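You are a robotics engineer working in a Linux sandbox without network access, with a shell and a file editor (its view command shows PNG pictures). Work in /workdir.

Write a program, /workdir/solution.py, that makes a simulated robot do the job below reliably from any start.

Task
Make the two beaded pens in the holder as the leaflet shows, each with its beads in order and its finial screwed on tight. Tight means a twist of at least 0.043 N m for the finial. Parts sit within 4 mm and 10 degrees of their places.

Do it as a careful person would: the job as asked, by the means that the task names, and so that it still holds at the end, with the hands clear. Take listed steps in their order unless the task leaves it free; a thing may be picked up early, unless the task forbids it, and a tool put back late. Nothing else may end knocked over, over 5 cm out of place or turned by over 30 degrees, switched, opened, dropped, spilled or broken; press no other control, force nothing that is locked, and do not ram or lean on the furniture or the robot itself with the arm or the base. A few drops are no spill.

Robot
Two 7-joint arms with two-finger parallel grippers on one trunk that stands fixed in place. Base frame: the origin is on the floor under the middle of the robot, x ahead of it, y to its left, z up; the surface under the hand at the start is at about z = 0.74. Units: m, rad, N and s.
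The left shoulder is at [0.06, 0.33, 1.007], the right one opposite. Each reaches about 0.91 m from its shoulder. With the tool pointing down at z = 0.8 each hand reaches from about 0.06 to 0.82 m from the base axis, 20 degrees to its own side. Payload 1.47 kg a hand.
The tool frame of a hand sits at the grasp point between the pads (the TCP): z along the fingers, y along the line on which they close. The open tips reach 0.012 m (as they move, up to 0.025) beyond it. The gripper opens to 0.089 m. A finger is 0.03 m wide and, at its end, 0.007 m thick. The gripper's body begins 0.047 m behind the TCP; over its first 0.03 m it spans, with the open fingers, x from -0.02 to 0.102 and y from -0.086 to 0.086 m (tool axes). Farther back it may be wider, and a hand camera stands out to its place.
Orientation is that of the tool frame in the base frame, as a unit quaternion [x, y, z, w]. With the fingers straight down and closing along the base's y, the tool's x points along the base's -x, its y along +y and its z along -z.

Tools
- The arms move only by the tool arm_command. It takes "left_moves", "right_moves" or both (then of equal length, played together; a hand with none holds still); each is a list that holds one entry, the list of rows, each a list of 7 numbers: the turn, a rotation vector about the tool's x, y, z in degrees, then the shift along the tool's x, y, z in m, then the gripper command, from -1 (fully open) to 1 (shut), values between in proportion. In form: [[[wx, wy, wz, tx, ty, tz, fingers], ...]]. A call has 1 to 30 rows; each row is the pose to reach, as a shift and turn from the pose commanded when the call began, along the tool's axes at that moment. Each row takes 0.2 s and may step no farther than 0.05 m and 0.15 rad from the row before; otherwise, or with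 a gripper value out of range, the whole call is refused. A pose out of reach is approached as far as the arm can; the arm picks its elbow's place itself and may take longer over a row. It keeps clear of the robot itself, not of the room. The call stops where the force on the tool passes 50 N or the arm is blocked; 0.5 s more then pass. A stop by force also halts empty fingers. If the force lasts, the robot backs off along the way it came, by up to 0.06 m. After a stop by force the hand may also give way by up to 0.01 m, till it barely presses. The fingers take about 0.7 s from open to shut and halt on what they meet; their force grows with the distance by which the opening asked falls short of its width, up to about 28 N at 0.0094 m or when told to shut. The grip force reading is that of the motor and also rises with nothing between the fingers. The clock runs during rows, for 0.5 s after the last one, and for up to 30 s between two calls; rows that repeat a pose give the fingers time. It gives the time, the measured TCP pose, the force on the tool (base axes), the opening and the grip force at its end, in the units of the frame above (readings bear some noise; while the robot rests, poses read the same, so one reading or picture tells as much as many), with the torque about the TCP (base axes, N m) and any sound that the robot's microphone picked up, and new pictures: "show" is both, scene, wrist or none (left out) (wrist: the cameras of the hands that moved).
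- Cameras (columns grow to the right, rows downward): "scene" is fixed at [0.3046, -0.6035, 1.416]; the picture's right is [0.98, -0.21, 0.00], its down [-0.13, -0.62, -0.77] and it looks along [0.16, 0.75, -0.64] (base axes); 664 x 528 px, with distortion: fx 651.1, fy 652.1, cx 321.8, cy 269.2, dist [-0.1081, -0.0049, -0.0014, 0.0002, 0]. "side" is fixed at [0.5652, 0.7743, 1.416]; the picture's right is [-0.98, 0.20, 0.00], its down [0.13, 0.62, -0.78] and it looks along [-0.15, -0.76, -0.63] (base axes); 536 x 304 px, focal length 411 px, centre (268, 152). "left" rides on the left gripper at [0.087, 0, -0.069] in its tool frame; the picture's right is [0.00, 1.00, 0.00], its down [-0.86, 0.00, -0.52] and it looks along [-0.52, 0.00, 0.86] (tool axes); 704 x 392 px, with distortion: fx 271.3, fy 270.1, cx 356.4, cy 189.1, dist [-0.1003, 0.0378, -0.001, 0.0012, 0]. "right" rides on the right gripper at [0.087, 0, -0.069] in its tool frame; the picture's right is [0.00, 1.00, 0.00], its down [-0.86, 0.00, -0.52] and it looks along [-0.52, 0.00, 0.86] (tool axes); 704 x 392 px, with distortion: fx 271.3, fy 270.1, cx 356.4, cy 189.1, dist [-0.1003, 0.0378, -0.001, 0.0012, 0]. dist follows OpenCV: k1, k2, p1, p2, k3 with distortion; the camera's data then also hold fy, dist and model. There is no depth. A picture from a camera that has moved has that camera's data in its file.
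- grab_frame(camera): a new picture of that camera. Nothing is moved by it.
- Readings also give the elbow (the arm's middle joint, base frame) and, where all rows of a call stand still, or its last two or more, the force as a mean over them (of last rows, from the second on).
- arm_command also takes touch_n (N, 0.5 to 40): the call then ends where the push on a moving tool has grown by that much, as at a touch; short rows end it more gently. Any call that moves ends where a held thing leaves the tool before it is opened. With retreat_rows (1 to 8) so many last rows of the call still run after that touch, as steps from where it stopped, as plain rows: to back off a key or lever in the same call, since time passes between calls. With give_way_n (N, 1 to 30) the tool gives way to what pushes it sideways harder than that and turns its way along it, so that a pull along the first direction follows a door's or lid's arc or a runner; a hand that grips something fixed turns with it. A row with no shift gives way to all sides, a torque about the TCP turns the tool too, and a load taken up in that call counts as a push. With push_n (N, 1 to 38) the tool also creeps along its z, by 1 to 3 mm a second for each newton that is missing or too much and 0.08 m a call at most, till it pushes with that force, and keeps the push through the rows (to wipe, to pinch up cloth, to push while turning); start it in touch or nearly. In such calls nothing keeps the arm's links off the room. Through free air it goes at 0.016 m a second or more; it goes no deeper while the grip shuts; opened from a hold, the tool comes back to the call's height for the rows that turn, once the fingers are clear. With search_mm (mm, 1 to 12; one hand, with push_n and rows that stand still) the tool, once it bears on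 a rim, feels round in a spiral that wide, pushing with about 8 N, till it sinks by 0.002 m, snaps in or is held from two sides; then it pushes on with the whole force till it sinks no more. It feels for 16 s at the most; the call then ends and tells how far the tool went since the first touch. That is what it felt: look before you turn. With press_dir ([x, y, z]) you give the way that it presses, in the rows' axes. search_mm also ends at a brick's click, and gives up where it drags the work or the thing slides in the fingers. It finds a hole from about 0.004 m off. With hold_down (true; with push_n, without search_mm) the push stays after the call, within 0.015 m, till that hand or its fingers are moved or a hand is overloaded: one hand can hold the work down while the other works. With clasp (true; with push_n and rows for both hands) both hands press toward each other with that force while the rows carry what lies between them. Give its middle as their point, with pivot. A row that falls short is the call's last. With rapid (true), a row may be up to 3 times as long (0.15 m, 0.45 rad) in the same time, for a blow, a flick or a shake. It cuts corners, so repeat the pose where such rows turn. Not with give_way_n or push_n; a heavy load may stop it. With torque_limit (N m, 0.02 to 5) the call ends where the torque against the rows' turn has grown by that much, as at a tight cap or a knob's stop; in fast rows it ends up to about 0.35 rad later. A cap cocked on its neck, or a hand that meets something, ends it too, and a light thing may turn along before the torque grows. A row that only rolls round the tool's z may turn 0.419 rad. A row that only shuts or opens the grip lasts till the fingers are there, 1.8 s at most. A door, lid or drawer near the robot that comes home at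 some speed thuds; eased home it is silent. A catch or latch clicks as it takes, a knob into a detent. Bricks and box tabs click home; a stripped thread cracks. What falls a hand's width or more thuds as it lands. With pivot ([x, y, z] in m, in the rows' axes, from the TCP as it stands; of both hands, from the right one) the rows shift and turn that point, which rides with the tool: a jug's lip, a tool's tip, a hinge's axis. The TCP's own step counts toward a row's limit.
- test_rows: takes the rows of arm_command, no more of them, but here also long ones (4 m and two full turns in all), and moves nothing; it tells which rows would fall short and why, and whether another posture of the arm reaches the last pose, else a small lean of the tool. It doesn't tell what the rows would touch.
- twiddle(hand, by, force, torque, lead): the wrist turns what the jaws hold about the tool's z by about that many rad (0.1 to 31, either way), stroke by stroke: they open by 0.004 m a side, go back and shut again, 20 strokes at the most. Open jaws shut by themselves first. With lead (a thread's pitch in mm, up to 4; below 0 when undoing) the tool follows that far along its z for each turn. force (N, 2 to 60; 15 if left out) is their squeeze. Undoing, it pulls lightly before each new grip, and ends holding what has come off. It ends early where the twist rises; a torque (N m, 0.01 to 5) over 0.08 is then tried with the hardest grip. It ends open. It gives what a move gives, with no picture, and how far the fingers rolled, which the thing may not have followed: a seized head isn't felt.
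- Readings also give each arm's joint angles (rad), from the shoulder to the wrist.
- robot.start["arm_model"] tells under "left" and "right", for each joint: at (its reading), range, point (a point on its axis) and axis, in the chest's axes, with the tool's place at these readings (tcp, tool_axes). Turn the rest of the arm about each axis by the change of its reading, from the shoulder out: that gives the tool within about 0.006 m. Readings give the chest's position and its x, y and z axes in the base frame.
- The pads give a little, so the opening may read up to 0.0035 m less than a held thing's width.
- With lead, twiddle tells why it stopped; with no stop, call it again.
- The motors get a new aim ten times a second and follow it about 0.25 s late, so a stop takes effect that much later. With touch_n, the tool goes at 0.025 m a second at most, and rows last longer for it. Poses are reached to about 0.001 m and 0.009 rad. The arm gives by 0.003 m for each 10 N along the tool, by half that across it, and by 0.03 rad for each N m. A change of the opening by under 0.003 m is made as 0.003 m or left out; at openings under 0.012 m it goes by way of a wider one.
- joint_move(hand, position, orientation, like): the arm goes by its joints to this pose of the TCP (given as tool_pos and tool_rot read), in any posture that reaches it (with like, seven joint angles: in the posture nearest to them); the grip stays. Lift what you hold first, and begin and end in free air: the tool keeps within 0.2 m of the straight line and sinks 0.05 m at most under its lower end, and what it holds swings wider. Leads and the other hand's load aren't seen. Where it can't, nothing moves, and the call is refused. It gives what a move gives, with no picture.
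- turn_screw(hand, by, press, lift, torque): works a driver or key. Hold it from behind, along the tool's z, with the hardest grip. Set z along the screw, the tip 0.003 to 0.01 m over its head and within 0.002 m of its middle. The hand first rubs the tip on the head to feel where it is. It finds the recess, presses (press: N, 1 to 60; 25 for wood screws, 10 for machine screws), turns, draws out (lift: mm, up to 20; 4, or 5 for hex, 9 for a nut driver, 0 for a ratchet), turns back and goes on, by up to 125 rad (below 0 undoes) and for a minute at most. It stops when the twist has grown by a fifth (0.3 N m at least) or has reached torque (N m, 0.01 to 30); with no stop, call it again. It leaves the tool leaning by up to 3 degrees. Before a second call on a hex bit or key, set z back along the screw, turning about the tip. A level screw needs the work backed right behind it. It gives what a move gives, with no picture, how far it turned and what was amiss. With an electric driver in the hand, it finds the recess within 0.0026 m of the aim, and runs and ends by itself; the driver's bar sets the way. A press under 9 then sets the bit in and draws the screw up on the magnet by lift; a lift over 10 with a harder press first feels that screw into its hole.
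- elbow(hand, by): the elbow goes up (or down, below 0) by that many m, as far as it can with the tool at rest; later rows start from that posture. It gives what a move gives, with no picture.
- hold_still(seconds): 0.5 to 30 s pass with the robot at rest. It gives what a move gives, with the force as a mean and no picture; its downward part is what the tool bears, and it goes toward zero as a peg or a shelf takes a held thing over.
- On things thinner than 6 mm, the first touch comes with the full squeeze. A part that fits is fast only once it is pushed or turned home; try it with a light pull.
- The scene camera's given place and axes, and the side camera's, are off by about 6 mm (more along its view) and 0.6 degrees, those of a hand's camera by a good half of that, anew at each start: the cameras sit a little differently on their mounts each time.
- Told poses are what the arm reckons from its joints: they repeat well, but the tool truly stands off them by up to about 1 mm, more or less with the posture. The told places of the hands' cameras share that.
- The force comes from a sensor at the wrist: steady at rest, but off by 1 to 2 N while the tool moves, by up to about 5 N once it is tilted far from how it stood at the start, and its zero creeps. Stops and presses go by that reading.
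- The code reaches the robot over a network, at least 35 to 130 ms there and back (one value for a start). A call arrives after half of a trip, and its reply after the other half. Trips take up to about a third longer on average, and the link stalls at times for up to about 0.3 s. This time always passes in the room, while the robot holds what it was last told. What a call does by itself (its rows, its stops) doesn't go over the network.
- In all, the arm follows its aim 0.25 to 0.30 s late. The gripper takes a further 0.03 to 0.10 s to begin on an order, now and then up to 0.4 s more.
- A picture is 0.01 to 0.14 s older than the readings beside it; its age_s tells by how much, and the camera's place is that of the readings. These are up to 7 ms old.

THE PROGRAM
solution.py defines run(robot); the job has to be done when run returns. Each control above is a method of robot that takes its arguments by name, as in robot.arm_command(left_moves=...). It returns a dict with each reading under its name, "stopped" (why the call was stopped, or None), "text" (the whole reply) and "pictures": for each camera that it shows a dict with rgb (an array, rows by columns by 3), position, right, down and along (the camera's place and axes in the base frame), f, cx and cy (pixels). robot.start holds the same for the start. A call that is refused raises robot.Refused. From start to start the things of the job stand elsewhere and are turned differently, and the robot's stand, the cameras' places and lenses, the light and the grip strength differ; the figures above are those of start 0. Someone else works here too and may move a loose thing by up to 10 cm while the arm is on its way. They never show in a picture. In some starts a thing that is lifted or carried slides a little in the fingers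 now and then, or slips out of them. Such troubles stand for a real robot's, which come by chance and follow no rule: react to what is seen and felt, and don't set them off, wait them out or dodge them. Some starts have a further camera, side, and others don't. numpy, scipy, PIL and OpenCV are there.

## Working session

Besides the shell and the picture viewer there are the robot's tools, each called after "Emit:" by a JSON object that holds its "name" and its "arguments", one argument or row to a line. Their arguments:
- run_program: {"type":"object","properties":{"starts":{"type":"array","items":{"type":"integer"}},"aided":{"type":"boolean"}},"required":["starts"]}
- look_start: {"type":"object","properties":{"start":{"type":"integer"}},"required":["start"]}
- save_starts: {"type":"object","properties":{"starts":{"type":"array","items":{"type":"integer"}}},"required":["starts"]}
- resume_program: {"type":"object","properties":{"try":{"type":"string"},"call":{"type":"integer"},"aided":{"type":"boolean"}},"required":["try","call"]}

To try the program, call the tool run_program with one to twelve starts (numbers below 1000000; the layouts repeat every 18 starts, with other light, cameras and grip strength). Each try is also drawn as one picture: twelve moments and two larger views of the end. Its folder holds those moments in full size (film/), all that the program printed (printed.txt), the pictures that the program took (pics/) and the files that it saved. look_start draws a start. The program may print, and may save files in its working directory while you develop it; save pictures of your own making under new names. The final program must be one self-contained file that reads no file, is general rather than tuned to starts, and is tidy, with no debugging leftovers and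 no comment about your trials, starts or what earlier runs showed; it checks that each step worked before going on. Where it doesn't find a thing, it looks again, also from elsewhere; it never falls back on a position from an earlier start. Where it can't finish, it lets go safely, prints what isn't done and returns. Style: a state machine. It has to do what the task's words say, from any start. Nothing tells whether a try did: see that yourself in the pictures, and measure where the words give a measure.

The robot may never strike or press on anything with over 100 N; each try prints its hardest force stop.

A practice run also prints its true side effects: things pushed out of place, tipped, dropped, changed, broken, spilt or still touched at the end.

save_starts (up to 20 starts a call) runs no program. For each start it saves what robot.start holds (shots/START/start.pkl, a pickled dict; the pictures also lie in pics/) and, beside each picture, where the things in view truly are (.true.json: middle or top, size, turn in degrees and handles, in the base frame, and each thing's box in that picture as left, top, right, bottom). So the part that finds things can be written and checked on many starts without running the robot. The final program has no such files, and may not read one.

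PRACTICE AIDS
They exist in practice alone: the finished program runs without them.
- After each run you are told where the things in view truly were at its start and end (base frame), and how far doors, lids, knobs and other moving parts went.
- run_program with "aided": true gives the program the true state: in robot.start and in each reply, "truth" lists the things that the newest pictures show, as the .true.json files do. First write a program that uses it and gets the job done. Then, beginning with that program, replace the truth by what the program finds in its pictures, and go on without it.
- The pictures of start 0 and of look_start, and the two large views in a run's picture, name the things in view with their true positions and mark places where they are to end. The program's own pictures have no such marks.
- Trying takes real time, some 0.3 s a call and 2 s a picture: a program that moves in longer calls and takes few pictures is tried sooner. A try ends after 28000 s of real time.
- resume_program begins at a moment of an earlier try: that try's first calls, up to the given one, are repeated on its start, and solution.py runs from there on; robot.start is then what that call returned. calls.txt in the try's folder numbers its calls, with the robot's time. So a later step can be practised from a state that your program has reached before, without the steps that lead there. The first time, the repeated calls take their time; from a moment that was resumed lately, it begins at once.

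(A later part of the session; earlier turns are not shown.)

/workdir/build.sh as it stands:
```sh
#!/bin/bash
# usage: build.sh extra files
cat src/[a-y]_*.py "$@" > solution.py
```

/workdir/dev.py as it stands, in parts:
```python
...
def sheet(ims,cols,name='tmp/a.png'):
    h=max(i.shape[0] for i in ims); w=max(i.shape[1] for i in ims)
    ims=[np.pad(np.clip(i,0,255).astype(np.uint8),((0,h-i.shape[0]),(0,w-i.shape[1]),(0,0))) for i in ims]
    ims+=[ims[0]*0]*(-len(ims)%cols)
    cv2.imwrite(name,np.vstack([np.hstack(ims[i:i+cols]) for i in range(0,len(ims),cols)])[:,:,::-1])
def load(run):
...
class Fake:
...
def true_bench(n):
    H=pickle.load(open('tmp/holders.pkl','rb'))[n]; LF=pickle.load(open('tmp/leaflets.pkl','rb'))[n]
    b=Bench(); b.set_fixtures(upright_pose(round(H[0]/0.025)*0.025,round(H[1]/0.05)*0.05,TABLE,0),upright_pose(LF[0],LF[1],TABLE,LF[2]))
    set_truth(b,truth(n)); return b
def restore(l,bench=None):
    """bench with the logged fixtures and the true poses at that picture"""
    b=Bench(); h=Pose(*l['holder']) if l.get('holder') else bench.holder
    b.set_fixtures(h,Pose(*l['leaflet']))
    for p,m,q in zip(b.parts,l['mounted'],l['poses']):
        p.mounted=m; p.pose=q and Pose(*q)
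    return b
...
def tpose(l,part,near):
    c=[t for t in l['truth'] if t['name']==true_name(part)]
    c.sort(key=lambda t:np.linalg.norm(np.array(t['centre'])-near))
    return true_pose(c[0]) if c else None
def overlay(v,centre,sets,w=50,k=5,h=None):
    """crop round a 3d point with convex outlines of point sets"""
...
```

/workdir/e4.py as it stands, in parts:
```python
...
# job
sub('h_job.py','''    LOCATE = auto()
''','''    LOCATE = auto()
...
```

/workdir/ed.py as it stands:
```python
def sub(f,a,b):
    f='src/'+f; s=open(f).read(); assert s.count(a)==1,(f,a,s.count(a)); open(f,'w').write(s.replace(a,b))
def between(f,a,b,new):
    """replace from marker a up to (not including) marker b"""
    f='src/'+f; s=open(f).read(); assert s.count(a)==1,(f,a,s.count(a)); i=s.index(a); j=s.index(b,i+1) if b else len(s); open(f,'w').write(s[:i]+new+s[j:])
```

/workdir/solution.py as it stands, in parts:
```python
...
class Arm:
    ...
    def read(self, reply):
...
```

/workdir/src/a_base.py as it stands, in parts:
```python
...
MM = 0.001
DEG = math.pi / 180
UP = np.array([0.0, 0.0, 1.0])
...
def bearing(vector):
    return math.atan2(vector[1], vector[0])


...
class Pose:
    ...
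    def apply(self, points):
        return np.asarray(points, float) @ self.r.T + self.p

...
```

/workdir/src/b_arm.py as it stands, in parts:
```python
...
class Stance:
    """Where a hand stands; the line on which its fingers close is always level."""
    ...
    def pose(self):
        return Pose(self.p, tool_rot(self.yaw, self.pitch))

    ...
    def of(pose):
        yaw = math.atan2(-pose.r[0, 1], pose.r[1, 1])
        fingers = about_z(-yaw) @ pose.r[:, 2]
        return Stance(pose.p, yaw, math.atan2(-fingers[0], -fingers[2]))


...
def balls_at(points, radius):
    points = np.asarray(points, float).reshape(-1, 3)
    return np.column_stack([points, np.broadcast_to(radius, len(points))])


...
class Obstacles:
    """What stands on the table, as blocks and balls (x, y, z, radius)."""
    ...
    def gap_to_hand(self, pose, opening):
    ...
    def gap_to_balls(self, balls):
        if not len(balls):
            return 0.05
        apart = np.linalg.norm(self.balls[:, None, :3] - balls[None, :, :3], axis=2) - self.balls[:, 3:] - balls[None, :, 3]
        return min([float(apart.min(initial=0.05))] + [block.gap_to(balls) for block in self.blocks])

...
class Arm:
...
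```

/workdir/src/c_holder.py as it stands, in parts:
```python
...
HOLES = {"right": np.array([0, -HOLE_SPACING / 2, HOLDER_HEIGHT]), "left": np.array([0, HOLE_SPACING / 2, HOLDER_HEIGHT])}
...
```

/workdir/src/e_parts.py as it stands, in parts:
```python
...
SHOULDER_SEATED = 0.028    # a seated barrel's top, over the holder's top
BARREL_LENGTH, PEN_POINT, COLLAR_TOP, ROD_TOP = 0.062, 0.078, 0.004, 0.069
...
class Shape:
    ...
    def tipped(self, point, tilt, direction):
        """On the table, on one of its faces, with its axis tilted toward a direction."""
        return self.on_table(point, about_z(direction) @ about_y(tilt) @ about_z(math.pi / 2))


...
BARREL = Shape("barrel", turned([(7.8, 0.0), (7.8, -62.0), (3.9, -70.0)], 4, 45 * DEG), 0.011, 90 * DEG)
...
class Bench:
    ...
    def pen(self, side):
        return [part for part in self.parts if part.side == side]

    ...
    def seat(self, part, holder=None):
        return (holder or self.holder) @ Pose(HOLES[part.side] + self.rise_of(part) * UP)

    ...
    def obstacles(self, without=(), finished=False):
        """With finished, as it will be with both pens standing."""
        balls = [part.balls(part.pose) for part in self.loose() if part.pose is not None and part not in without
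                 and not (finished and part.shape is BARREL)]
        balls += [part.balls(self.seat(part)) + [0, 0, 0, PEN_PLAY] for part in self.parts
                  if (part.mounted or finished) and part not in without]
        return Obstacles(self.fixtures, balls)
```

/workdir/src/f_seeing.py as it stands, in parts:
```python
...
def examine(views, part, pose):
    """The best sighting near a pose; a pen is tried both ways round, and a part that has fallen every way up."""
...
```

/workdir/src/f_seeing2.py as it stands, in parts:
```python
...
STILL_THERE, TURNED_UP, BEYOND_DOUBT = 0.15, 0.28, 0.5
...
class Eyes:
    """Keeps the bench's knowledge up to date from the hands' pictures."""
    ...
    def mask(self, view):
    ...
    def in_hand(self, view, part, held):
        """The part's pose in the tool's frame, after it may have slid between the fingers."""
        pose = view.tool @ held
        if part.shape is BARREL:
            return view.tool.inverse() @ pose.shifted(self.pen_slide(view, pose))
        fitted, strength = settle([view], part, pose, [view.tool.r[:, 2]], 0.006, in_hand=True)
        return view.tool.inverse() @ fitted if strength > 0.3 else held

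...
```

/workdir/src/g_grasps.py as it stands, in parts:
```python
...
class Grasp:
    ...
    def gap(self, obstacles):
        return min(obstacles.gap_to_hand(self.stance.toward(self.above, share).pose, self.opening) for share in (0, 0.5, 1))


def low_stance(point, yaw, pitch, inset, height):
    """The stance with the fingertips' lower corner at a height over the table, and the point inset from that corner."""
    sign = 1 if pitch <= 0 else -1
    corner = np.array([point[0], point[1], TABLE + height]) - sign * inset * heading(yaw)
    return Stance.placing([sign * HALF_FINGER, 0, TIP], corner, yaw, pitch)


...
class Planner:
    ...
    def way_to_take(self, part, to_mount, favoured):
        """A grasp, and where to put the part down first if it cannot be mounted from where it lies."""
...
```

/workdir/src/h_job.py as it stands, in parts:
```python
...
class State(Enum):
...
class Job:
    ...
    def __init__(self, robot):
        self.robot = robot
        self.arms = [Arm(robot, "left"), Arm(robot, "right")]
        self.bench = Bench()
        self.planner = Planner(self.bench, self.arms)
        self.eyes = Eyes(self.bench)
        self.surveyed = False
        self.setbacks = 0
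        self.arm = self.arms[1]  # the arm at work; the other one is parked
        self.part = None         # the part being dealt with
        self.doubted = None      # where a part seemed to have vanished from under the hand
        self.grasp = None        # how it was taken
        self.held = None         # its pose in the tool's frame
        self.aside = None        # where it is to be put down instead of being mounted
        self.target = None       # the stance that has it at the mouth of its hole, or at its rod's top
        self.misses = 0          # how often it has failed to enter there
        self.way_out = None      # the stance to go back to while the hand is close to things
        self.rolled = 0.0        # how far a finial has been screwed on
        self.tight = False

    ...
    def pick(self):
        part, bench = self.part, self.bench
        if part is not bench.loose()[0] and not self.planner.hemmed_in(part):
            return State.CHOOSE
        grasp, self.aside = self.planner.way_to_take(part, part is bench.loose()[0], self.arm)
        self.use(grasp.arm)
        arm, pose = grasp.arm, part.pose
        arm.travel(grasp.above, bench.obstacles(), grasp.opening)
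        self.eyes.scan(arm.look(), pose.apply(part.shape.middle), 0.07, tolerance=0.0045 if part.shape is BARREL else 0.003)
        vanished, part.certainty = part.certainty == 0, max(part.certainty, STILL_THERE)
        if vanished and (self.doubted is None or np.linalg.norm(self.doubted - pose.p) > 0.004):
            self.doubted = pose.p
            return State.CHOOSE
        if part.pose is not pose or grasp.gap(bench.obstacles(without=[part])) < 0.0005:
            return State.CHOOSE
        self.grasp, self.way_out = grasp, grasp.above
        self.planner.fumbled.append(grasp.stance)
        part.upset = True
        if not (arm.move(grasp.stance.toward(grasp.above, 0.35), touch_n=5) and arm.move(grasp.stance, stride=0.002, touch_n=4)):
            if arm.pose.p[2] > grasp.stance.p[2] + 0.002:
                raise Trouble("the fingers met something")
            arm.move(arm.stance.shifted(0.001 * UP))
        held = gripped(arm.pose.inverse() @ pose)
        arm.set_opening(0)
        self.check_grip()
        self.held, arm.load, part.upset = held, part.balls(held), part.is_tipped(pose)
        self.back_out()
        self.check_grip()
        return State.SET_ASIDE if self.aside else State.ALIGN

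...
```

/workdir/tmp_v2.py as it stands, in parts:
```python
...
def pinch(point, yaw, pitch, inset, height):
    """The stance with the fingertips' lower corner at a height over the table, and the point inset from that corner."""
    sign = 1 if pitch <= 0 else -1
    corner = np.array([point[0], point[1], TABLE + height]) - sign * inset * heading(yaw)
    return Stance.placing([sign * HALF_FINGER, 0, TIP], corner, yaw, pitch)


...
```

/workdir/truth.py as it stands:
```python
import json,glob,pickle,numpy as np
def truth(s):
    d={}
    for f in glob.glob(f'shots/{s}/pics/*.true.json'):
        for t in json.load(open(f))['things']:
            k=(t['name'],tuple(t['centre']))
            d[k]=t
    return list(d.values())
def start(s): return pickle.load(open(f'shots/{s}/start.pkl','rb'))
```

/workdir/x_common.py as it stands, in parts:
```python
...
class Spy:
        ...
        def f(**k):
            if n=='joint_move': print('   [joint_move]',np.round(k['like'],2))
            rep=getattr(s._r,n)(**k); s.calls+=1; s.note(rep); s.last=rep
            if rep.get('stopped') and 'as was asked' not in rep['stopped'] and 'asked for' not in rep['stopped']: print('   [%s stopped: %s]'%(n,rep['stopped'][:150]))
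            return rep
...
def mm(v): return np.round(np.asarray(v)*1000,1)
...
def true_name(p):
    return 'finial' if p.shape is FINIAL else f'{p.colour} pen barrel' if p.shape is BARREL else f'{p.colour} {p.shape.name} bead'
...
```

Emit:
{"name": "run_program", "arguments": {
  "starts": [61,62,63,64],
  "aided": true
}}

```text
start 61: the program ran to its end; ended at 1243 s after 750 calls; force stops 0; side effects: none; picture: runs/025_start61/film.png
truly, at the start (base frame, m): pink pen barrel middle [0.543, 0.245, 0.745], turned -123.0 degrees; red round bead middle [0.628, 0.203, 0.747], turned -139.0 degrees; white disc bead middle [0.659, 0.051, 0.744], turned 22.0 degrees; orange hexagon bead middle [0.388, 0.038, 0.747], turned -76.0 degrees; pink disc bead middle [0.625, 0.005, 0.744], turned 38.0 degrees; yellow cube bead middle [0.482, -0.22, 0.747], turned -110.0 degrees; teal pen barrel middle [0.589, -0.08, 0.745], turned 88.0 degrees; green cube bead middle [0.513, 0.144, 0.747], turned -139.0 degrees; black disc bead middle [0.447, 0.158, 0.744], turned -9.0 degrees; blue round bead middle [0.595, 0.072, 0.747], turned -27.0 degrees; teal disc bead middle [0.427, -0.161, 0.744], turned 119.0 degrees; purple hexagon bead middle [0.697, 0.334, 0.747], turned 52.0 degrees; finial middle [0.466, -0.017, 0.748], turned 175.0 degrees; finial middle [0.563, -0.303, 0.748], turned -151.0 degrees
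truly, at the end (base frame, m): pink pen barrel middle [0.525, 0.04, 0.82], turned 90.0 degrees; red round bead middle [0.525, 0.04, 0.835], turned 55.0 degrees; white disc bead middle [0.524, 0.04, 0.846], turned 57.0 degrees; orange hexagon bead middle [0.524, 0.04, 0.857], turned -30.0 degrees; pink disc bead middle [0.524, 0.04, 0.869], turned 139.0 degrees; yellow cube bead middle [0.524, 0.04, 0.88], turned 134.0 degrees; teal pen barrel middle [0.525, -0.04, 0.82], turned 90.0 degrees; green cube bead middle [0.524, -0.039, 0.835], turned 135.0 degrees; black disc bead middle [0.524, -0.039, 0.846], turned -80.0 degrees; blue round bead middle [0.524, -0.039, 0.857], turned -14.0 degrees; teal disc bead middle [0.525, -0.04, 0.868], turned 171.0 degrees; purple hexagon bead middle [0.525, -0.039, 0.879], turned -149.0 degrees; finial middle [0.484, -0.022, 0.746], turned -174.0 degrees; finial middle [0.563, -0.303, 0.748], turned -151.0 degrees
weak finialR 0.22|weak finialL 0.18|aside 0|pink barrelL, align: DROP|mv pink barrelL [13. 53.] 0.66 search|teal barrelR, align: DROP|mv teal barrelR [40. 36.] 0.53 search|slid green cubeR [-0.0. -2.6]|red roundL, align: DROP|mv red roundL [-4. 1.] 0.6 search|insp 70 (59, 2) P|aside 64|insp 0 (0, 1) P|miss 0 red roundL not go onto the rod|miss 1 red roundL not go onto the rod|miss 2 red roundL not go onto the rod|miss 3 red roundL not go onto the rod|miss 4 red roundL not go onto the rod|miss 5 red roundL not go onto the rod|miss 6 red roundL not go onto the rod|miss 7 red roundL not go onto the rod|miss 8 red roundL not go onto the rod|miss 9 red roundL not go onto the rod|miss 10 red roundL not go onto the rod|miss 11 red roundL not go onto the rod|red roundL, thread: it does not go onto the rod|aside 0|mv red roundL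 [-3. -5.] 0.88 locate|insp 0 (0, 2) P|miss 0 red roundL not go onto the rod|miss 1 red roundL not go onto the rod|black discR, align: DROP|mv black discR [17. 46.] 0.84 search|insp 0 (180, 1) P|white discL, align: DROPH|teal discR, align: DROPH|pink discL, align: DROP|mv pink discL [116. -2.] 0.56 search|insp 90 (95, 2) P|aside 64|insp 0 (0, 2) P|purple hexagonR, align: DROP|mv purple hexagonR [ 5. 49.] 0.69 search|gone finialR search|insp 55 (55, 2) P|aside 15|insp 55 (55, 1) P|aside 52|mv purple hexagonR [4. 1.] 0.75 locate|insp 0 (0, 1) P|miss 0 purple hexagonR not go onto the rod|slid purple hexagonR [-0.0.2.1]|yellow cubeL, align: DROP|mv yellow cubeL [63. 46.] 0.62 search|insp 90 (90, 1) P|aside 64|mv yellow cubeL [-3. -4.] 0.88 locate|insp 0 (180, 1) P|gone finialR locate|finialR, align: DROP|mv finialR [ 47. -74.] 0.39 search|insp 90 (90, 2) P|finialR, pick: there is no way to take it|finialR, pick: there is no way to take it|finialR, pick: there is no way to take it|finialR, pick: there is no way to take it|finialR, pick: there is no way to take it|finialR, pick: there is no way to take it|finialR, pick: there is no way to take it|finialR, pick: there is no way to take it|finialR, pick: there is no way to take it|finialR, pick: there is no way to take it|finialR, pick: there is no way to take it|finialR, pick: there is no way to take it|finialR, pick: there is no way to take it|Not done: finialR, finialL

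start 62: the program ran to its end; ended at 1357 s after 618 calls; force stops 0; side effects: none; picture: runs/025_start62/film.png
truly, at the start (base frame, m): pink pen barrel middle [0.44, 0.202, 0.745], turned -84.0 degrees; red round bead middle [0.643, 0.212, 0.747], turned -40.0 degrees; white disc bead middle [0.725, 0.006, 0.744], turned 36.0 degrees; orange hexagon bead middle [0.523, 0.088, 0.747], turned -44.0 degrees; pink disc bead middle [0.639, 0.164, 0.744], turned 142.0 degrees; yellow cube bead middle [0.403, 0.015, 0.747], turned -26.0 degrees; teal pen barrel middle [0.569, -0.222, 0.745], turned 109.0 degrees; green cube bead middle [0.593, 0.134, 0.747], turned -110.0 degrees; black disc bead middle [0.608, -0.03, 0.744], turned 41.0 degrees; blue round bead middle [0.646, -0.102, 0.747], turned 167.0 degrees; teal disc bead middle [0.486, -0.089, 0.744], turned 66.0 degrees; purple hexagon bead middle [0.685, 0.225, 0.747], turned -13.0 degrees; finial middle [0.723, 0.148, 0.748], turned 27.0 degrees; finial middle [0.462, -0.187, 0.748], turned 20.0 degrees
truly, at the end (base frame, m): pink pen barrel middle [0.575, 0.04, 0.82], turned -3.0 degrees; red round bead middle [0.575, 0.041, 0.835], turned -63.0 degrees; white disc bead middle [0.574, 0.04, 0.846], turned 1.0 degrees; orange hexagon bead middle [0.575, 0.041, 0.857], turned -32.0 degrees; pink disc bead middle [0.574, 0.04, 0.869], turned 123.0 degrees; yellow cube bead middle [0.574, 0.041, 0.88], turned 27.0 degrees; teal pen barrel middle [0.575, -0.04, 0.82], turned -3.0 degrees; green cube bead middle [0.575, -0.039, 0.835], turned -43.0 degrees; black disc bead middle [0.575, -0.039, 0.846], turned 26.0 degrees; blue round bead middle [0.575, -0.039, 0.857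], turned 98.0 degrees; teal disc bead middle [0.575, -0.04, 0.868], turned 87.0 degrees; purple hexagon bead middle [0.575, -0.039, 0.879], turned -86.0 degrees; finial middle [0.575, -0.039, 0.895], turned 32.0 degrees; finial middle [0.575, 0.04, 0.895], turned -17.0 degrees
aside 0|aside 0|pink barrelL, align: DROPH|teal barrelR, align: DROPH|red roundL, align: DROPH|aside 15|white discL, align: DROPH|blue roundR, align: DROP|mv blue roundR [160. 106.] 0.56 search|insp 90 (106, 0) P|aside 64|insp 0 (164, 4) P|teal discR, align: DROPH|pink discL, align: DROP|mv pink discL [77. 64.] 0.57 search|insp 90 (95, 1) P|aside 64|insp 0 (0, 1) P|purple hexagonR, align: DROP|mv purple hexagonR [ -72. -140.] 0.67 search|insp 0 (180, 1) P|aside -15|yellow cubeL, align: DROPH|finialR, align: DROP|mv finialR [ 15. -46.] 0.61 search|insp 90 (90, 1) P|aside 64|mv finialR [-4. -1.] 0.65 locate|insp 0 (0, 1) P|finialL, align: DROP|mv finialL [ -3. -46.] 0.5 search|insp 90 (90, 1) P|aside 64|mv finialL [0. 6.] 0.65 locate|insp 0 (0, 1) P|Both pens are made.

start 63: the program ran to its end; ended at 1529 s after 648 calls; force stops 0; side effects: none; picture: runs/025_start63/film.png
truly, at the start (base frame, m): pink pen barrel middle [0.562, 0.207, 0.745], turned -57.0 degrees; red round bead middle [0.682, 0.043, 0.747], turned -139.0 degrees; white disc bead middle [0.618, 0.092, 0.744], turned 69.0 degrees; orange hexagon bead middle [0.639, 0.293, 0.747], turned -90.0 degrees; pink disc bead middle [0.384, -0.091, 0.744], turned -34.0 degrees; yellow cube bead middle [0.726, -0.071, 0.747], turned 167.0 degrees; teal pen barrel middle [0.567, -0.202, 0.745], turned 85.0 degrees; green cube bead middle [0.479, 0.1, 0.747], turned 2.0 degrees; black disc bead middle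 [0.495, -0.161, 0.744], turned -165.0 degrees; blue round bead middle [0.724, -0.153, 0.747], turned 41.0 degrees; teal disc bead middle [0.458, -0.228, 0.744], turned 78.0 degrees; purple hexagon bead middle [0.457, 0.059, 0.747], turned -155.0 degrees; finial middle [0.737, -0.026, 0.748], turned -140.0 degrees; finial middle [0.38, -0.001, 0.748], turned 52.0 degrees
truly, at the end (base frame, m): pink pen barrel middle [0.575, 0.04, 0.82], turned 87.0 degrees; red round bead middle [0.575, 0.04, 0.835], turned -113.0 degrees; white disc bead middle [0.575, 0.04, 0.846], turned 103.0 degrees; orange hexagon bead middle [0.575, 0.04, 0.857], turned -30.0 degrees; pink disc bead middle [0.575, 0.04, 0.869], turned -126.0 degrees; yellow cube bead middle [0.575, 0.04, 0.88], turned -135.0 degrees; teal pen barrel middle [0.575, -0.04, 0.82], turned 86.0 degrees; green cube bead middle [0.574, -0.04, 0.835], turned 40.0 degrees; black disc bead middle [0.575, -0.04, 0.846], turned 174.0 degrees; blue round bead middle [0.574, -0.04, 0.857], turned -11.0 degrees; teal disc bead middle [0.575, -0.04, 0.868], turned 59.0 degrees; purple hexagon bead middle [0.575, -0.04, 0.879], turned 28.0 degrees; finial middle [0.575, -0.04, 0.895], turned 145.0 degrees; finial middle [0.575, 0.04, 0.895], turned 4.0 degrees
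aside 0|aside 0|pink barrelL, pick: the right hand did not arrive (it fell short)|mv pink barrelL [ 4. -2.] 0.81 pick|mv pink barrelL [-4. 2.] 0.81 locate|mv pink barrelL [ 4. -2.] 0.81 pick|mv pink barrelL [-4. 2.] 0.81 locate|mv pink barrelL [ 4. -2.] 0.81 pick|mv pink barrelL [-4. 2.] 0.81 locate|mv pink barrelL [ 4. -2.] 0.81 pick|mv pink barrelL [-4. 2.] 0.81 locate|mv pink barrelL [ 4. -2.] 0.81 pick|mv pink barrelL [-4. 1.] 0.81 locate|teal barrelR, align: DROP|mv teal barrelR [74. 22.] 0.59 search|gone teal barrelR pick|gone teal barrelR pick|green cubeR, align: DROP|mv green cubeR [ 3. 11.] 0.56 search|insp 0 (0, 2) P|white discL, align: DROP|mv white discL [14. 29.] 0.79 search|insp 0 (180, 0) P|orange hexagonL, align: DROP|mv orange hexagonL [-15. -18.] 0.6 search|insp 90 (90, 1) P|aside 64|mv orange hexagonL [5. 4.] 0.88 locate|insp 0 (180, 1) P|pink discL, align: DROP|mv pink discL [49. 21.] 0.55 search|insp 90 (95, 2) P|aside 64|insp 0 (0, 2) P|purple hexagonR, align: DROP|mv purple hexagonR [ 66. -88.] 0.51 search|insp 55 (125, 2) P|aside 52|insp 0 (180, 3) P|finialR, pick: the fingers stand at 0.0 mm|mv finialR [-16. -88.] 0.6 locate|insp 0 (0, 2) P|finialR, align: DROPH|Both pens are made.

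start 64: the program ran to its end; ended at 1037 s after 604 calls; force stops 0; side effects: pen bead pink on the floor; picture: runs/025_start64/film.png
truly, at the start (base frame, m): pink pen barrel middle [0.619, 0.124, 0.745], turned -61.0 degrees; red round bead middle [0.707, -0.181, 0.747], turned -80.0 degrees; white disc bead middle [0.637, -0.35, 0.744], turned 81.0 degrees; orange hexagon bead middle [0.419, 0.064, 0.747], turned -18.0 degrees; pink disc bead middle [0.659, -0.223, 0.744], turned 180.0 degrees; yellow cube bead middle [0.547, -0.183, 0.747], turned -71.0 degrees; teal pen barrel middle [0.445, -0.249, 0.745], turned 118.0 degrees; green cube bead middle [0.726, -0.082, 0.747], turned 113.0 degrees; black disc bead middle [0.507, 0.017, 0.744], turned -78.0 degrees; blue round bead middle [0.776, -0.269, 0.747], turned -102.0 degrees; teal disc bead middle [0.603, -0.18, 0.744], turned 108.0 degrees; purple hexagon bead middle [0.584, 0.004, 0.747], turned -148.0 degrees; finial middle [0.535, -0.08, 0.748], turned 8.0 degrees; finial middle [0.709, -0.144, 0.748], turned -137.0 degrees
truly, at the end (base frame, m): pink pen barrel middle [0.625, -0.059, 0.82], turned -90.0 degrees; red round bead middle [0.624, -0.059, 0.835], turned -9.0 degrees; white disc bead middle [0.624, -0.059, 0.846], turned 17.0 degrees; orange hexagon bead middle [0.625, -0.06, 0.857], turned -91.0 degrees; yellow cube bead middle [0.547, -0.183, 0.747], turned -71.0 degrees; teal pen barrel middle [0.625, -0.14, 0.82], turned 90.0 degrees; green cube bead middle [0.625, -0.14, 0.835], turned 44.0 degrees; black disc bead middle [0.625, -0.139, 0.846], turned -136.0 degrees; blue round bead middle [0.626, -0.14, 0.857], turned 15.0 degrees; teal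 disc bead middle [0.626, -0.14, 0.868], turned 90.0 degrees; purple hexagon bead middle [0.58, 0.06, 0.747], turned -149.0 degrees; finial middle [0.535, -0.08, 0.748], turned 8.0 degrees; finial middle [0.709, -0.144, 0.748], turned -137.0 degrees
aside 0|mv black discR [3. 3.] 0.73 locate|aside 0|pink barrelL, align: DROP|mv pink barrelL [-30. -42.] 0.79 search|mv black discR [-4. -4.] 0.77 search|teal barrelR, align: DROP|mv teal barrelR [23. 55.] 0.8 search|green cubeR, align: DROP|mv green cubeR [-37. 29.] 0.57 search|insp 90 (90, 0) P|aside 64|insp 0 (0, 0) P|red roundL, align: DROPH|black discR, align: DROPH|white discL, align: DROP|mv white discL [-8. 7.] 0.18 search|mv white discL [-2. -0.] 0.81 locate|insp 0 (180, 1) P|blue roundR, align: DROP|insp 70 (72, 1) P|aside 64|insp 0 (1, 1) P|pink discL, align: DROP|pink discL, search: it is nowhere to be seen|pink discL, search: it is nowhere to be seen|pink discL, search: it is nowhere to be seen|Not done: pink discL, purple hexagonR, yellow cubeL, finialR, finialL
```

```bash
cd /workdir && cat > t36.py <<'EOF'
from dev import *
L=load('025_start61')
ims=[]
for i,l in enumerate(L):
    if l['part']==3 and l['tag']=='align':
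        b=restore(l); part=b.parts[3]; v=l['view']; seat=b.seat(part).p
        t=[t for t in l['truth'] if t['name']==true_name(part)][0]; pen=[t for t in l['truth'] if t['name']=='pink pen barrel']
        held=Pose(*l['held']); e=v.tool@held; f=v.tool@Eyes(b).in_hand(v,part,held)
        print(i,l['arm'],'bead',t['centre'],t['tilt'],t['yaw'],'est',mm(f.p),mm(f.p-e.p),'pen',pen and (pen[0]['centre'],pen[0]['tilt']),'seat',mm(seat),round(Stance.of(v.tool).yaw/DEG),mm(l['opening']))
        if len(ims)<3 or i>0 and len(ims)<6 and l['clock']>0 and i%5==0:
            top=b.holder.apply(HOLES['left']+(SHOULDER_SEATED+ROD_TOP)*UP)
            ims.append(overlay(v,top,[(f.apply(part.shape.points),(0,255,0)),(np.array([top,top-0.069*UP]),(255,255,0))],120,3,170))
sheet(ims,3)
EOF
python t36.py
```

```text
58 left bead [0.525, 0.039, 0.917] 25 87.0 est [523.9  37.4 915.9] [ 0.  -0.  -1.4] pen ([0.525, 0.04, 0.82], 0) seat [524.2  38.1 834.4] -180 15.2
59 left bead [0.524, 0.04, 0.917] 25 87.0 est [523.3  38.1 915.8] [ 0.   0.  -1.3] pen ([0.525, 0.04, 0.82], 0) seat [524.2  38.1 834.4] -180 15.2
60 left bead [0.525, 0.04, 0.918] 25 87.0 est [523.4  38.9 916.4] [ 0.  -0.  -1.4] pen ([0.525, 0.04, 0.82], 0) seat [524.2  38.1 834.4] -180 15.2
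61 left bead [0.525, 0.04, 0.917] 25 87.0 est [523.8  38.2 915.9] [ 0.   0.  -1.4] pen ([0.525, 0.04, 0.82], 0) seat [524.2  38.1 834.4] -180 15.2
62 left bead [0.525, 0.039, 0.918] 26 87.0 est [523.6  37.7 916.2] [ 0.  -0.  -1.4] pen ([0.525, 0.04, 0.82], 0) seat [524.2  38.1 834.4] 180 15.2
63 left bead [0.525, 0.04, 0.917] 25 87.0 est [524.   38.5 916.2] [ 0.   0.  -1.4] pen ([0.525, 0.04, 0.82], 0) seat [524.2  38.1 834.4] -180 15.2
64 left bead [0.525, 0.04, 0.917] 25 87.0 est [523.2  38.4 916.3] [ 0.   0.  -1.1] pen ([0.525, 0.04, 0.82], 0) seat [524.2  38.1 834.4] 180 15.2
65 left bead [0.525, 0.04, 0.918] 25 87.0 est [523.5  38.6 916.9] [ 0.  0. -1.] pen ([0.526, 0.041, 0.82], 1) seat [524.2  38.1 834.4] 180 15.2
66 left bead [0.524, 0.04, 0.918] 25 87.0 est [523.2  38.  916.3] [ 0.  -0.  -1.4] pen ([0.525, 0.04, 0.82], 1) seat [524.2  38.1 834.4] 180 15.2
67 left bead [0.526, 0.039, 0.917] 25 87.0 est [524.8  38.  916. ] [ 0.  0. -1.] pen ([0.525, 0.041, 0.82], 1) seat [524.2  38.1 834.4] 180 15.2
68 left bead [0.525, 0.039, 0.918] 25 87.0 est [523.6  37.9 916.4] [-0.  -0.  -1.4] pen ([0.526, 0.041, 0.82], 1) seat [524.2  38.1 834.4] 180 15.2
69 left bead [0.525, 0.04, 0.917] 25 87.0 est [523.9  38.  915.7] [ 0.   0.  -1.3] pen ([0.526, 0.041, 0.82], 1) seat [524.2  38.1 834.4] 180 15.2
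78 left bead [0.525, 0.039, 0.917] 0 57.0 est [524.1  37.7 916. ] [-0.   0.  -0.9] pen ([0.526, 0.041, 0.82], 1) seat [524.2  38.1 834.4] -180 15.2
79 left bead [0.525, 0.04, 0.917] 0 57.0 est [524.1  38.1 916.4] [-0.  -0.  -0.8] pen ([0.526, 0.041, 0.82], 1) seat [524.2  38.1 834.4] 180 15.2
80 left bead [0.525, 0.039, 0.918] 0 57.0 est [523.7  37.9 916.3] [-0.  -0.  -0.9] pen ([0.526, 0.041, 0.82], 1) seat [524.2  38.1 834.4] -180 15.2
```

View /workdir/tmp/a.png

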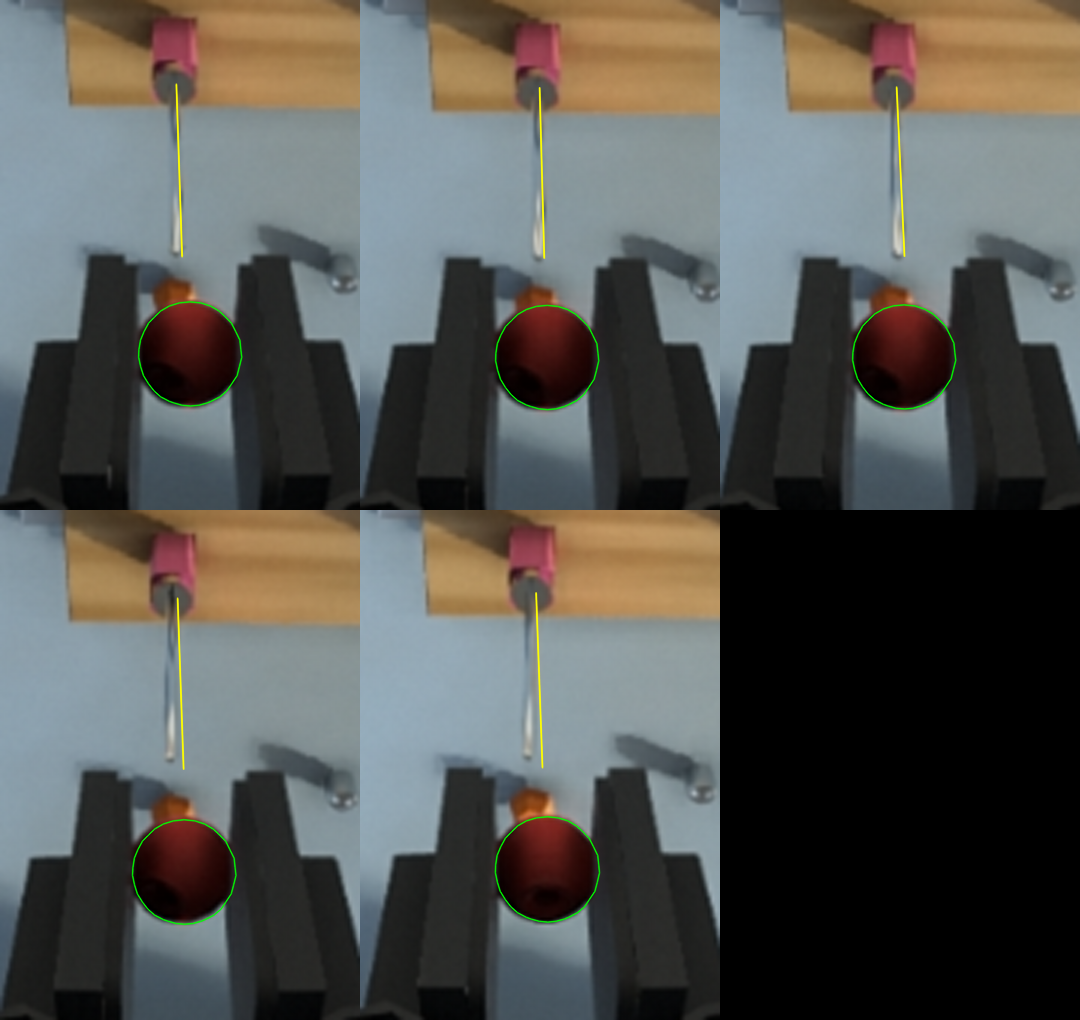

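```bash
cd /workdir && grep -n -B3 -A3 "fell short" runs/025_start63/out.txt | cut -c1-140; cat > t37.py <<'EOF'
from dev import *
L=load('025_start63')
ims=[]
for i,l in enumerate(L):
    if l['part'] in(0,1) and l['tag'] in('pick','locate'):
        b=restore(l); part=b.parts[l['part']]; v=l['view']; Eyes(b).mask(v)
        t=tpose(l,part,part.pose.p); s=examine([v],part,part.pose)
        st=Stance.of(v.tool)
        print(i,l['part'],l['tag'],l['arm'],round(st.yaw/DEG),round(st.pitch/DEG),mm(st.p),'err',t and mm((s.pose.p-t.p)@t.r),t and round((bearing(s.pose.r[:,2])-bearing(t.r[:,2]))/DEG,1),'o%.2f c%.2f m%.2f'%(s.outline,s.colour,s.mark))
        if l['tag']=='pick' and (len(ims)<1 or l['part']==1): ims.append(overlay(v,s.pose.apply([0,0,-0.03]),[(s.pose.apply(BARREL.points),(0,255,0))],200,2,240))
sheet(ims[:6],3)
EOF
python t37.py
```

```text
20-# choose pink barrel (left pen) left 145 pic 22 call 79
21-# locate pink barrel (left pen) left 145 pic 22 call 79
22-# pick pink barrel (left pen) left 147 pic 23 call 81
23:pink barrel (left pen), pick: the right hand did not arrive (it fell short)
24-# recover pink barrel (left pen) right 157 pic 23 call 83
25-# choose pink barrel (left pen) right 157 pic 23 call 83
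26-# locate pink barrel (left pen) right 157 pic 23 call 83
20 0 locate left 134 31 [535.4 226.7 839.5] err [-0.3 -0.  -0.3] -0.3 o0.84 c1.00 m0.35
21 0 pick left 123 0 [584.4 172.4 810.8] err [-0.5 -0.   0.3] -0.3 o0.77 c1.00 m0.28
22 0 locate left 136 31 [538.9 244.7 839.9] err [0.7 0.  0.1] 0.2 o0.82 c1.00 m0.40
23 0 locate left -134 31 [540.4 156.1 839.3] err [0.7 0.  0.4] 0.2 o0.82 c0.99 m1.00
24 0 pick right -14 -30 [533.8 212.7 809.6] err [ 1.3  0.  -4.3] -0.1 o0.39 c0.95 m1.00
25 0 locate left -134 31 [544.2 153.8 839. ] err [0.5 0.  0.2] -0.1 o0.81 c0.99 m1.00
26 0 pick right -14 -30 [535.2 212.6 809.7] err [ 1.3  0.  -4.4] 0.2 o0.39 c0.96 m1.00
27 0 locate left -134 31 [545.3 153.8 838.5] err [ 0.8  0.  -0.1] 0.2 o0.81 c0.99 m1.00
28 0 pick right -14 -30 [535.2 211.9 810.6] err [ 1.8  0.  -4.9] 0.6 o0.41 c0.97 m1.00
29 0 locate left -134 31 [545.7 154.3 838.9] err [ 0.9  0.  -0.2] -0.1 o0.81 c1.00 m1.00
30 0 pick right -14 -30 [535.1 211.1 809.5] err [ 1.4  0.  -4.9] -0.1 o0.41 c0.98 m1.00
31 0 locate left -134 31 [544.8 153.9 838.9] err [ 1.   0.  -0.2] 0.2 o0.81 c1.00 m1.00
32 0 pick right -14 -30 [535.1 211.5 811. ] err [ 1.4  0.  -4.9] -0.1 o0.40 c0.98 m1.00
33 0 locate left -134 31 [545.  154.2 838.4] err [ 1.1  0.  -0.2] 0.2 o0.81 c0.99 m1.00
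34 0 pick right -14 -30 [534.4 211.9 809.4] err [ 1.7  0.  -2.8] 0.2 o0.41 c0.96 m1.00
37 1 locate right 167 31 [ 508.6 -158.5  839.5] err [ 1.  -0.   1.3] 0.2 o0.79 c1.00 m1.00
38 1 pick right 85 -30 [ 565.9 -223.3  810.4] err [ 0.3 -0.   1.2] 0.5 o0.41 c0.97 m1.00
40 1 locate right -119 31 [ 525.7 -373.1  839.7] err [ 3.3  0.  -3.1] 89.3 o0.79 c1.00 m1.00
41 1 pick right -123 -30 [ 581.6 -277.5  809.8] err [ 2.1  0.  -2.8] 88.7 o0.12 c0.12 m0.95
42 1 locate right -118 31 [ 524.3 -373.4  840. ] err [ 3.2  0.  -2.7] 89.3 o0.80 c1.00 m1.00
43 1 pick right -123 -30 [ 582.  -278.   809.8] err [ 0.3  0.  -2.4] 88.3 o0.10 c0.10 m0.97
```

View /workdir/tmp/a.png

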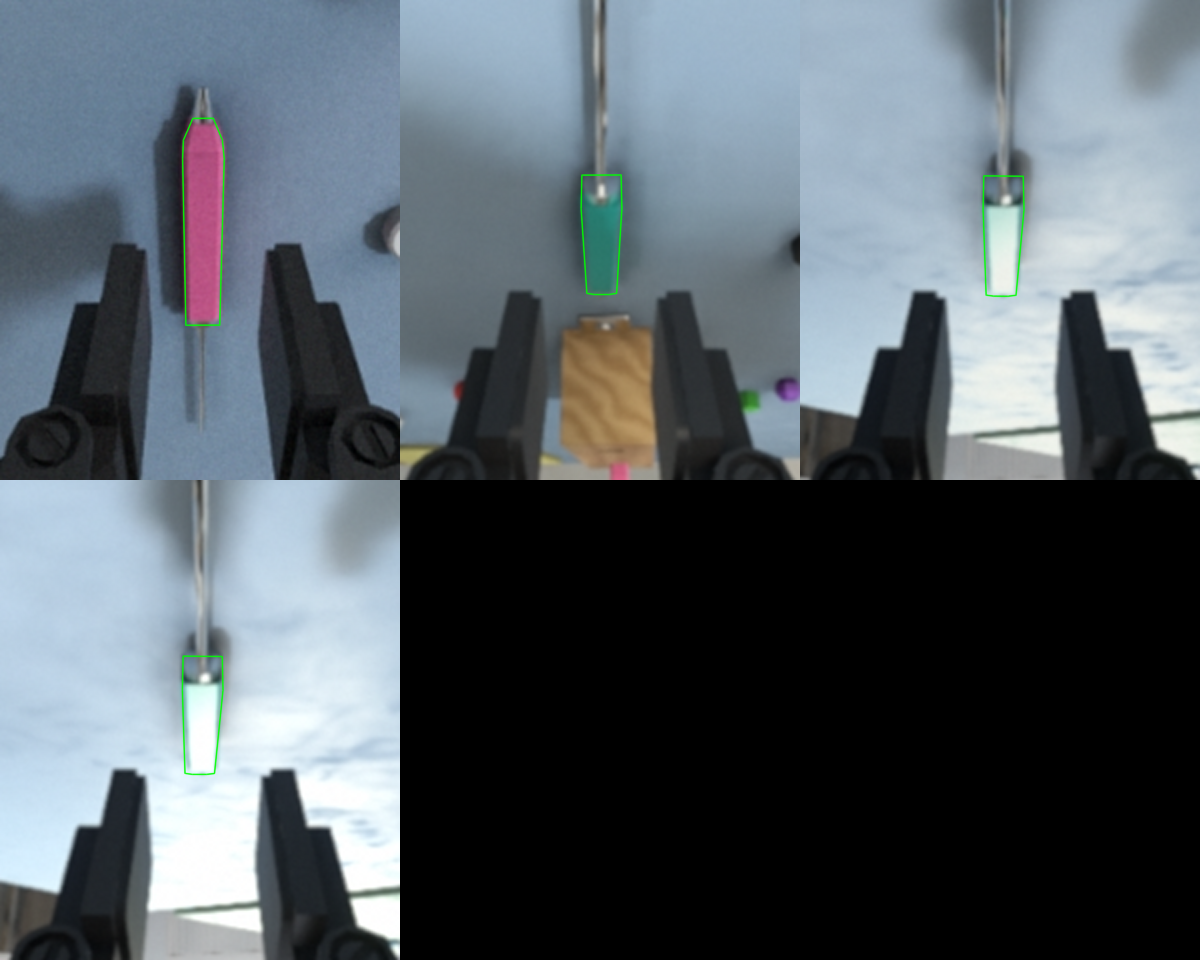

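```bash
cd /workdir && python - <<'EOF'
from ed import *
between('h_job.py','        vanished, part.certainty =','        self.grasp, self.way_out = grasp','''        changed = part.certainty == 0 or part.pose is not pose
        part.certainty = max(part.certainty, STILL_THERE)
        if changed and (self.doubted is None or np.linalg.norm(self.doubted - pose.p) > 0.004):
            self.doubted = pose.p
            return State.CHOOSE
        part.pose = pose
        self.planner.fumbled.append(grasp.stance)
        if grasp.gap(bench.obstacles(without=[part])) < 0.0005:
            return State.CHOOSE
''')
sub('h_job.py','''        self.grasp, self.way_out = grasp, grasp.above
        self.planner.fumbled.append(grasp.stance)
        part.upset = True
''','''        self.grasp, self.way_out, part.upset = grasp, grasp.above, True
''')
sub('h_job.py','where a part seemed to have vanished from under the hand','where a part last seemed to have moved as the hand came over it')
EOF
cat > t38.py <<'EOF'
from dev import *
import random
from multiprocessing import Pool
R=Fake(7); arms=[Arm(R,'left'),Arm(R,'right')]
b=true_bench(7)
for a in arms: a.holder=b.holder
for p in b.parts: p.certainty=0.5; p.mounted=True
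P=Planner(b,arms)
k=int(sys.argv[1]); tilt=int(sys.argv[2]); part=b.parts[k]; part.mounted=False
def test(a):
    x,y=a; random.seed(x*1000+y)
    p=b.holder.apply([x*MM,y*MM,0]); part.pose=part.shape.tipped(p,tilt*DEG,random.uniform(0,6.28))
    if Obstacles(b.fixtures).gap_to_balls(balls_at(part.pose.p,part.shape.width/2))<0: return '#'
    try:
        g,there=P.way_to_take(part,True,arms[1]); return '.' if there is None else 'r' if g.pinch.swing else 'a'
    except Trouble: return 'X'
xs=[64,50,42,37,33,30,20,10,0,-10,-20,-30,-33,-37,-42,-50,-64]; ys=[0,15,30,45,60,72,80,88,96,104,115]
with Pool(2) as pool: out=pool.map(test,[(x,y) for x in xs for y in ys])
for j,y in enumerate(ys): print('%4d'%y,' '.join(out[i*len(ys)+j] for i in range(len(xs))))
EOF
time python t38.py 12 0; python t38.py 12 90
```

```text
   0 a a a X X X # # # # # X X X a a a
  15 a a X X X X # # # # # X X X X a a
  30 a a X X X X # # # # # X X X X a a
  45 a a X X X X # # # # # X X X X a a
  60 a a X X X X # # # # # X X X X a a
  72 . a a a X X # # # # # X X a a a .
  80 a a a a a a X # # # X a a a a a a
  88 . a a a a a a # # # X a a a a a .
  96 . . a a a a a a a a a a a a a . .
 104 . . . a a . a a a a a . a a . . .
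 115 . . . . . . a a a a a . . . . . .
   0 a a X X X X # # # # # X X X X a a
  15 a X X X X X # # # # # X X X X a a
  30 a X X X X X # # # # # X X X X a a
  45 a X X X X X # # # # # X X X X a r
  60 a a X X X X # # # # # X X X X a r
  72 a a X X X X # # # # # X X X X r a
  80 r a a a X X X # # # X X X X a a r
  88 a a a a a X X # # # X a a a a a a
  96 a a a a a a a # # # a a a a a a r
 104 r a a r a a a a a a a a a r a r r
 115 a r a a r a a a a r a r a r r a r
real	1m7.574s
user	2m8.073s
sys	0m0.060s
```

```bash
cd /workdir && cat > t39.py <<'EOF'
from dev import *
from multiprocessing import Pool
b=true_bench(7)
for p in b.parts: p.mounted=True
part=b.parts[12]; part.mounted=False
ob=b.obstacles(without=[part])
def test(a):
    x,y=a; p=b.holder.apply([x*MM,y*MM,0]); best=(-9,)
    for pitch in (0,6,-6,12,-12,18,-18,28,-28,42,-42,55,-55,64,-64):
        t=math.tan(abs(pitch)*DEG); span=0.03*math.cos(pitch*DEG)
        ins=[0.003,0.027] if not pitch else [min(span-0.003,(0.0055-0.001)/t)]
        for inset in ins:
            for yaw in np.arange(0,360,7.5):
                st=low_stance(p,yaw*DEG,pitch*DEG,inset,0.001)
                g=ob.gap_to_hand(st.pose,0.0133+0.006)
                if g>best[0]: best=(g,pitch,yaw)
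    return '%4.0f(%3d,%3d)'%(best[0]*1e3,best[1],best[2])
xs=[-42,-37,-33,-30]; ys=[0,15,30,45,60,72]
with Pool(2) as pool: out=pool.map(test,[(x,y) for x in xs for y in ys])
for j,y in enumerate(ys): print('%4d'%y,' '.join(out[i*len(ys)+j] for i in range(len(xs))))
# clearances of the parts from the holder in the layouts
H=pickle.load(open('tmp/holders.pkl','rb')); d=[]
for n in range(18):
    bb=true_bench(n)
    for p in bb.parts[2:]: d.append((Obstacles(bb.fixtures[:1]).gap_to_balls(balls_at(p.pose.p,0)),n,mm(p.pose.p-bb.holder.p)[:2].round().tolist()))
print([(round(a*1e3),n,q) for a,n,q in sorted(d)[:14]])
EOF
python t39.py; grep -h "^moved" runs/0[12]*/out.txt | grep -v finial | awk -F'[][]' '{split($2,a," "); d=sqrt(a[1]^2+a[2]^2); if (d>15) print}' | head -0; for f in runs/01[789]*/out.txt runs/02[02]*/out.txt; do grep -H "^moved" $f | awk -F'[][]' '{split($2,a," "); d=sqrt(a[1]^2+a[2]^2); if (d>15) print}' | cut -c6-100; done
```

```text
   0    9( 64,180)    4( 64,180)    4(  6,180)    1(  6,180)
  15    9( 64,180)    4( 64,180)   -0(-28,  0)   -0(-28,  0)
  30    9( 64,180)    4( 64,180)   -0(-28,  0)   -0(-28,  0)
  45    9( 64,180)    4( 64,180)   -0(-28,  0)   -0(-28,  7)
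  60    8( 64,180)    3( 64,180)   -0(-28,  7)   -0(-42,  7)
  72   10(-64,345)    6( 64,165)    5( 64,150)    3( 64,150)
[(10, 10, [-22.0, -80.0]), (11, 8, [33.0, -30.0]), (11, 5, [33.0, 33.0]), (24, 3, [46.0, -65.0]), (29, 13, [51.0, 74.0]), (30, 9, [43.0, 92.0]), (32, 11, [-54.0, 38.0]), (32, 3, [40.0, 97.0]), (34, 8, [-52.0, 87.0]), (35, 14, [57.0, 2.0]), (36, 2, [-57.0, 79.0]), (37, 7, [-59.0, -17.0]), (38, 1, [60.0, -24.0]), (38, 1, [-49.0, -97.0])]
020_start19/out.txt:moved teal barrel (right pen) [ 21. -62.] 0.73 locate
020_start24/out.txt:moved chrome finial (left pen) [32. 31.] 0.31 search
022_start35/out.txt:moved chrome finial (right pen) [ 79. -41.] 0.68 locate
```

```bash
cd /workdir && ./build.sh x_common.py x7.py && python -c "import ast;ast.parse(open('solution.py').read())"
```

```text
(no output)
```

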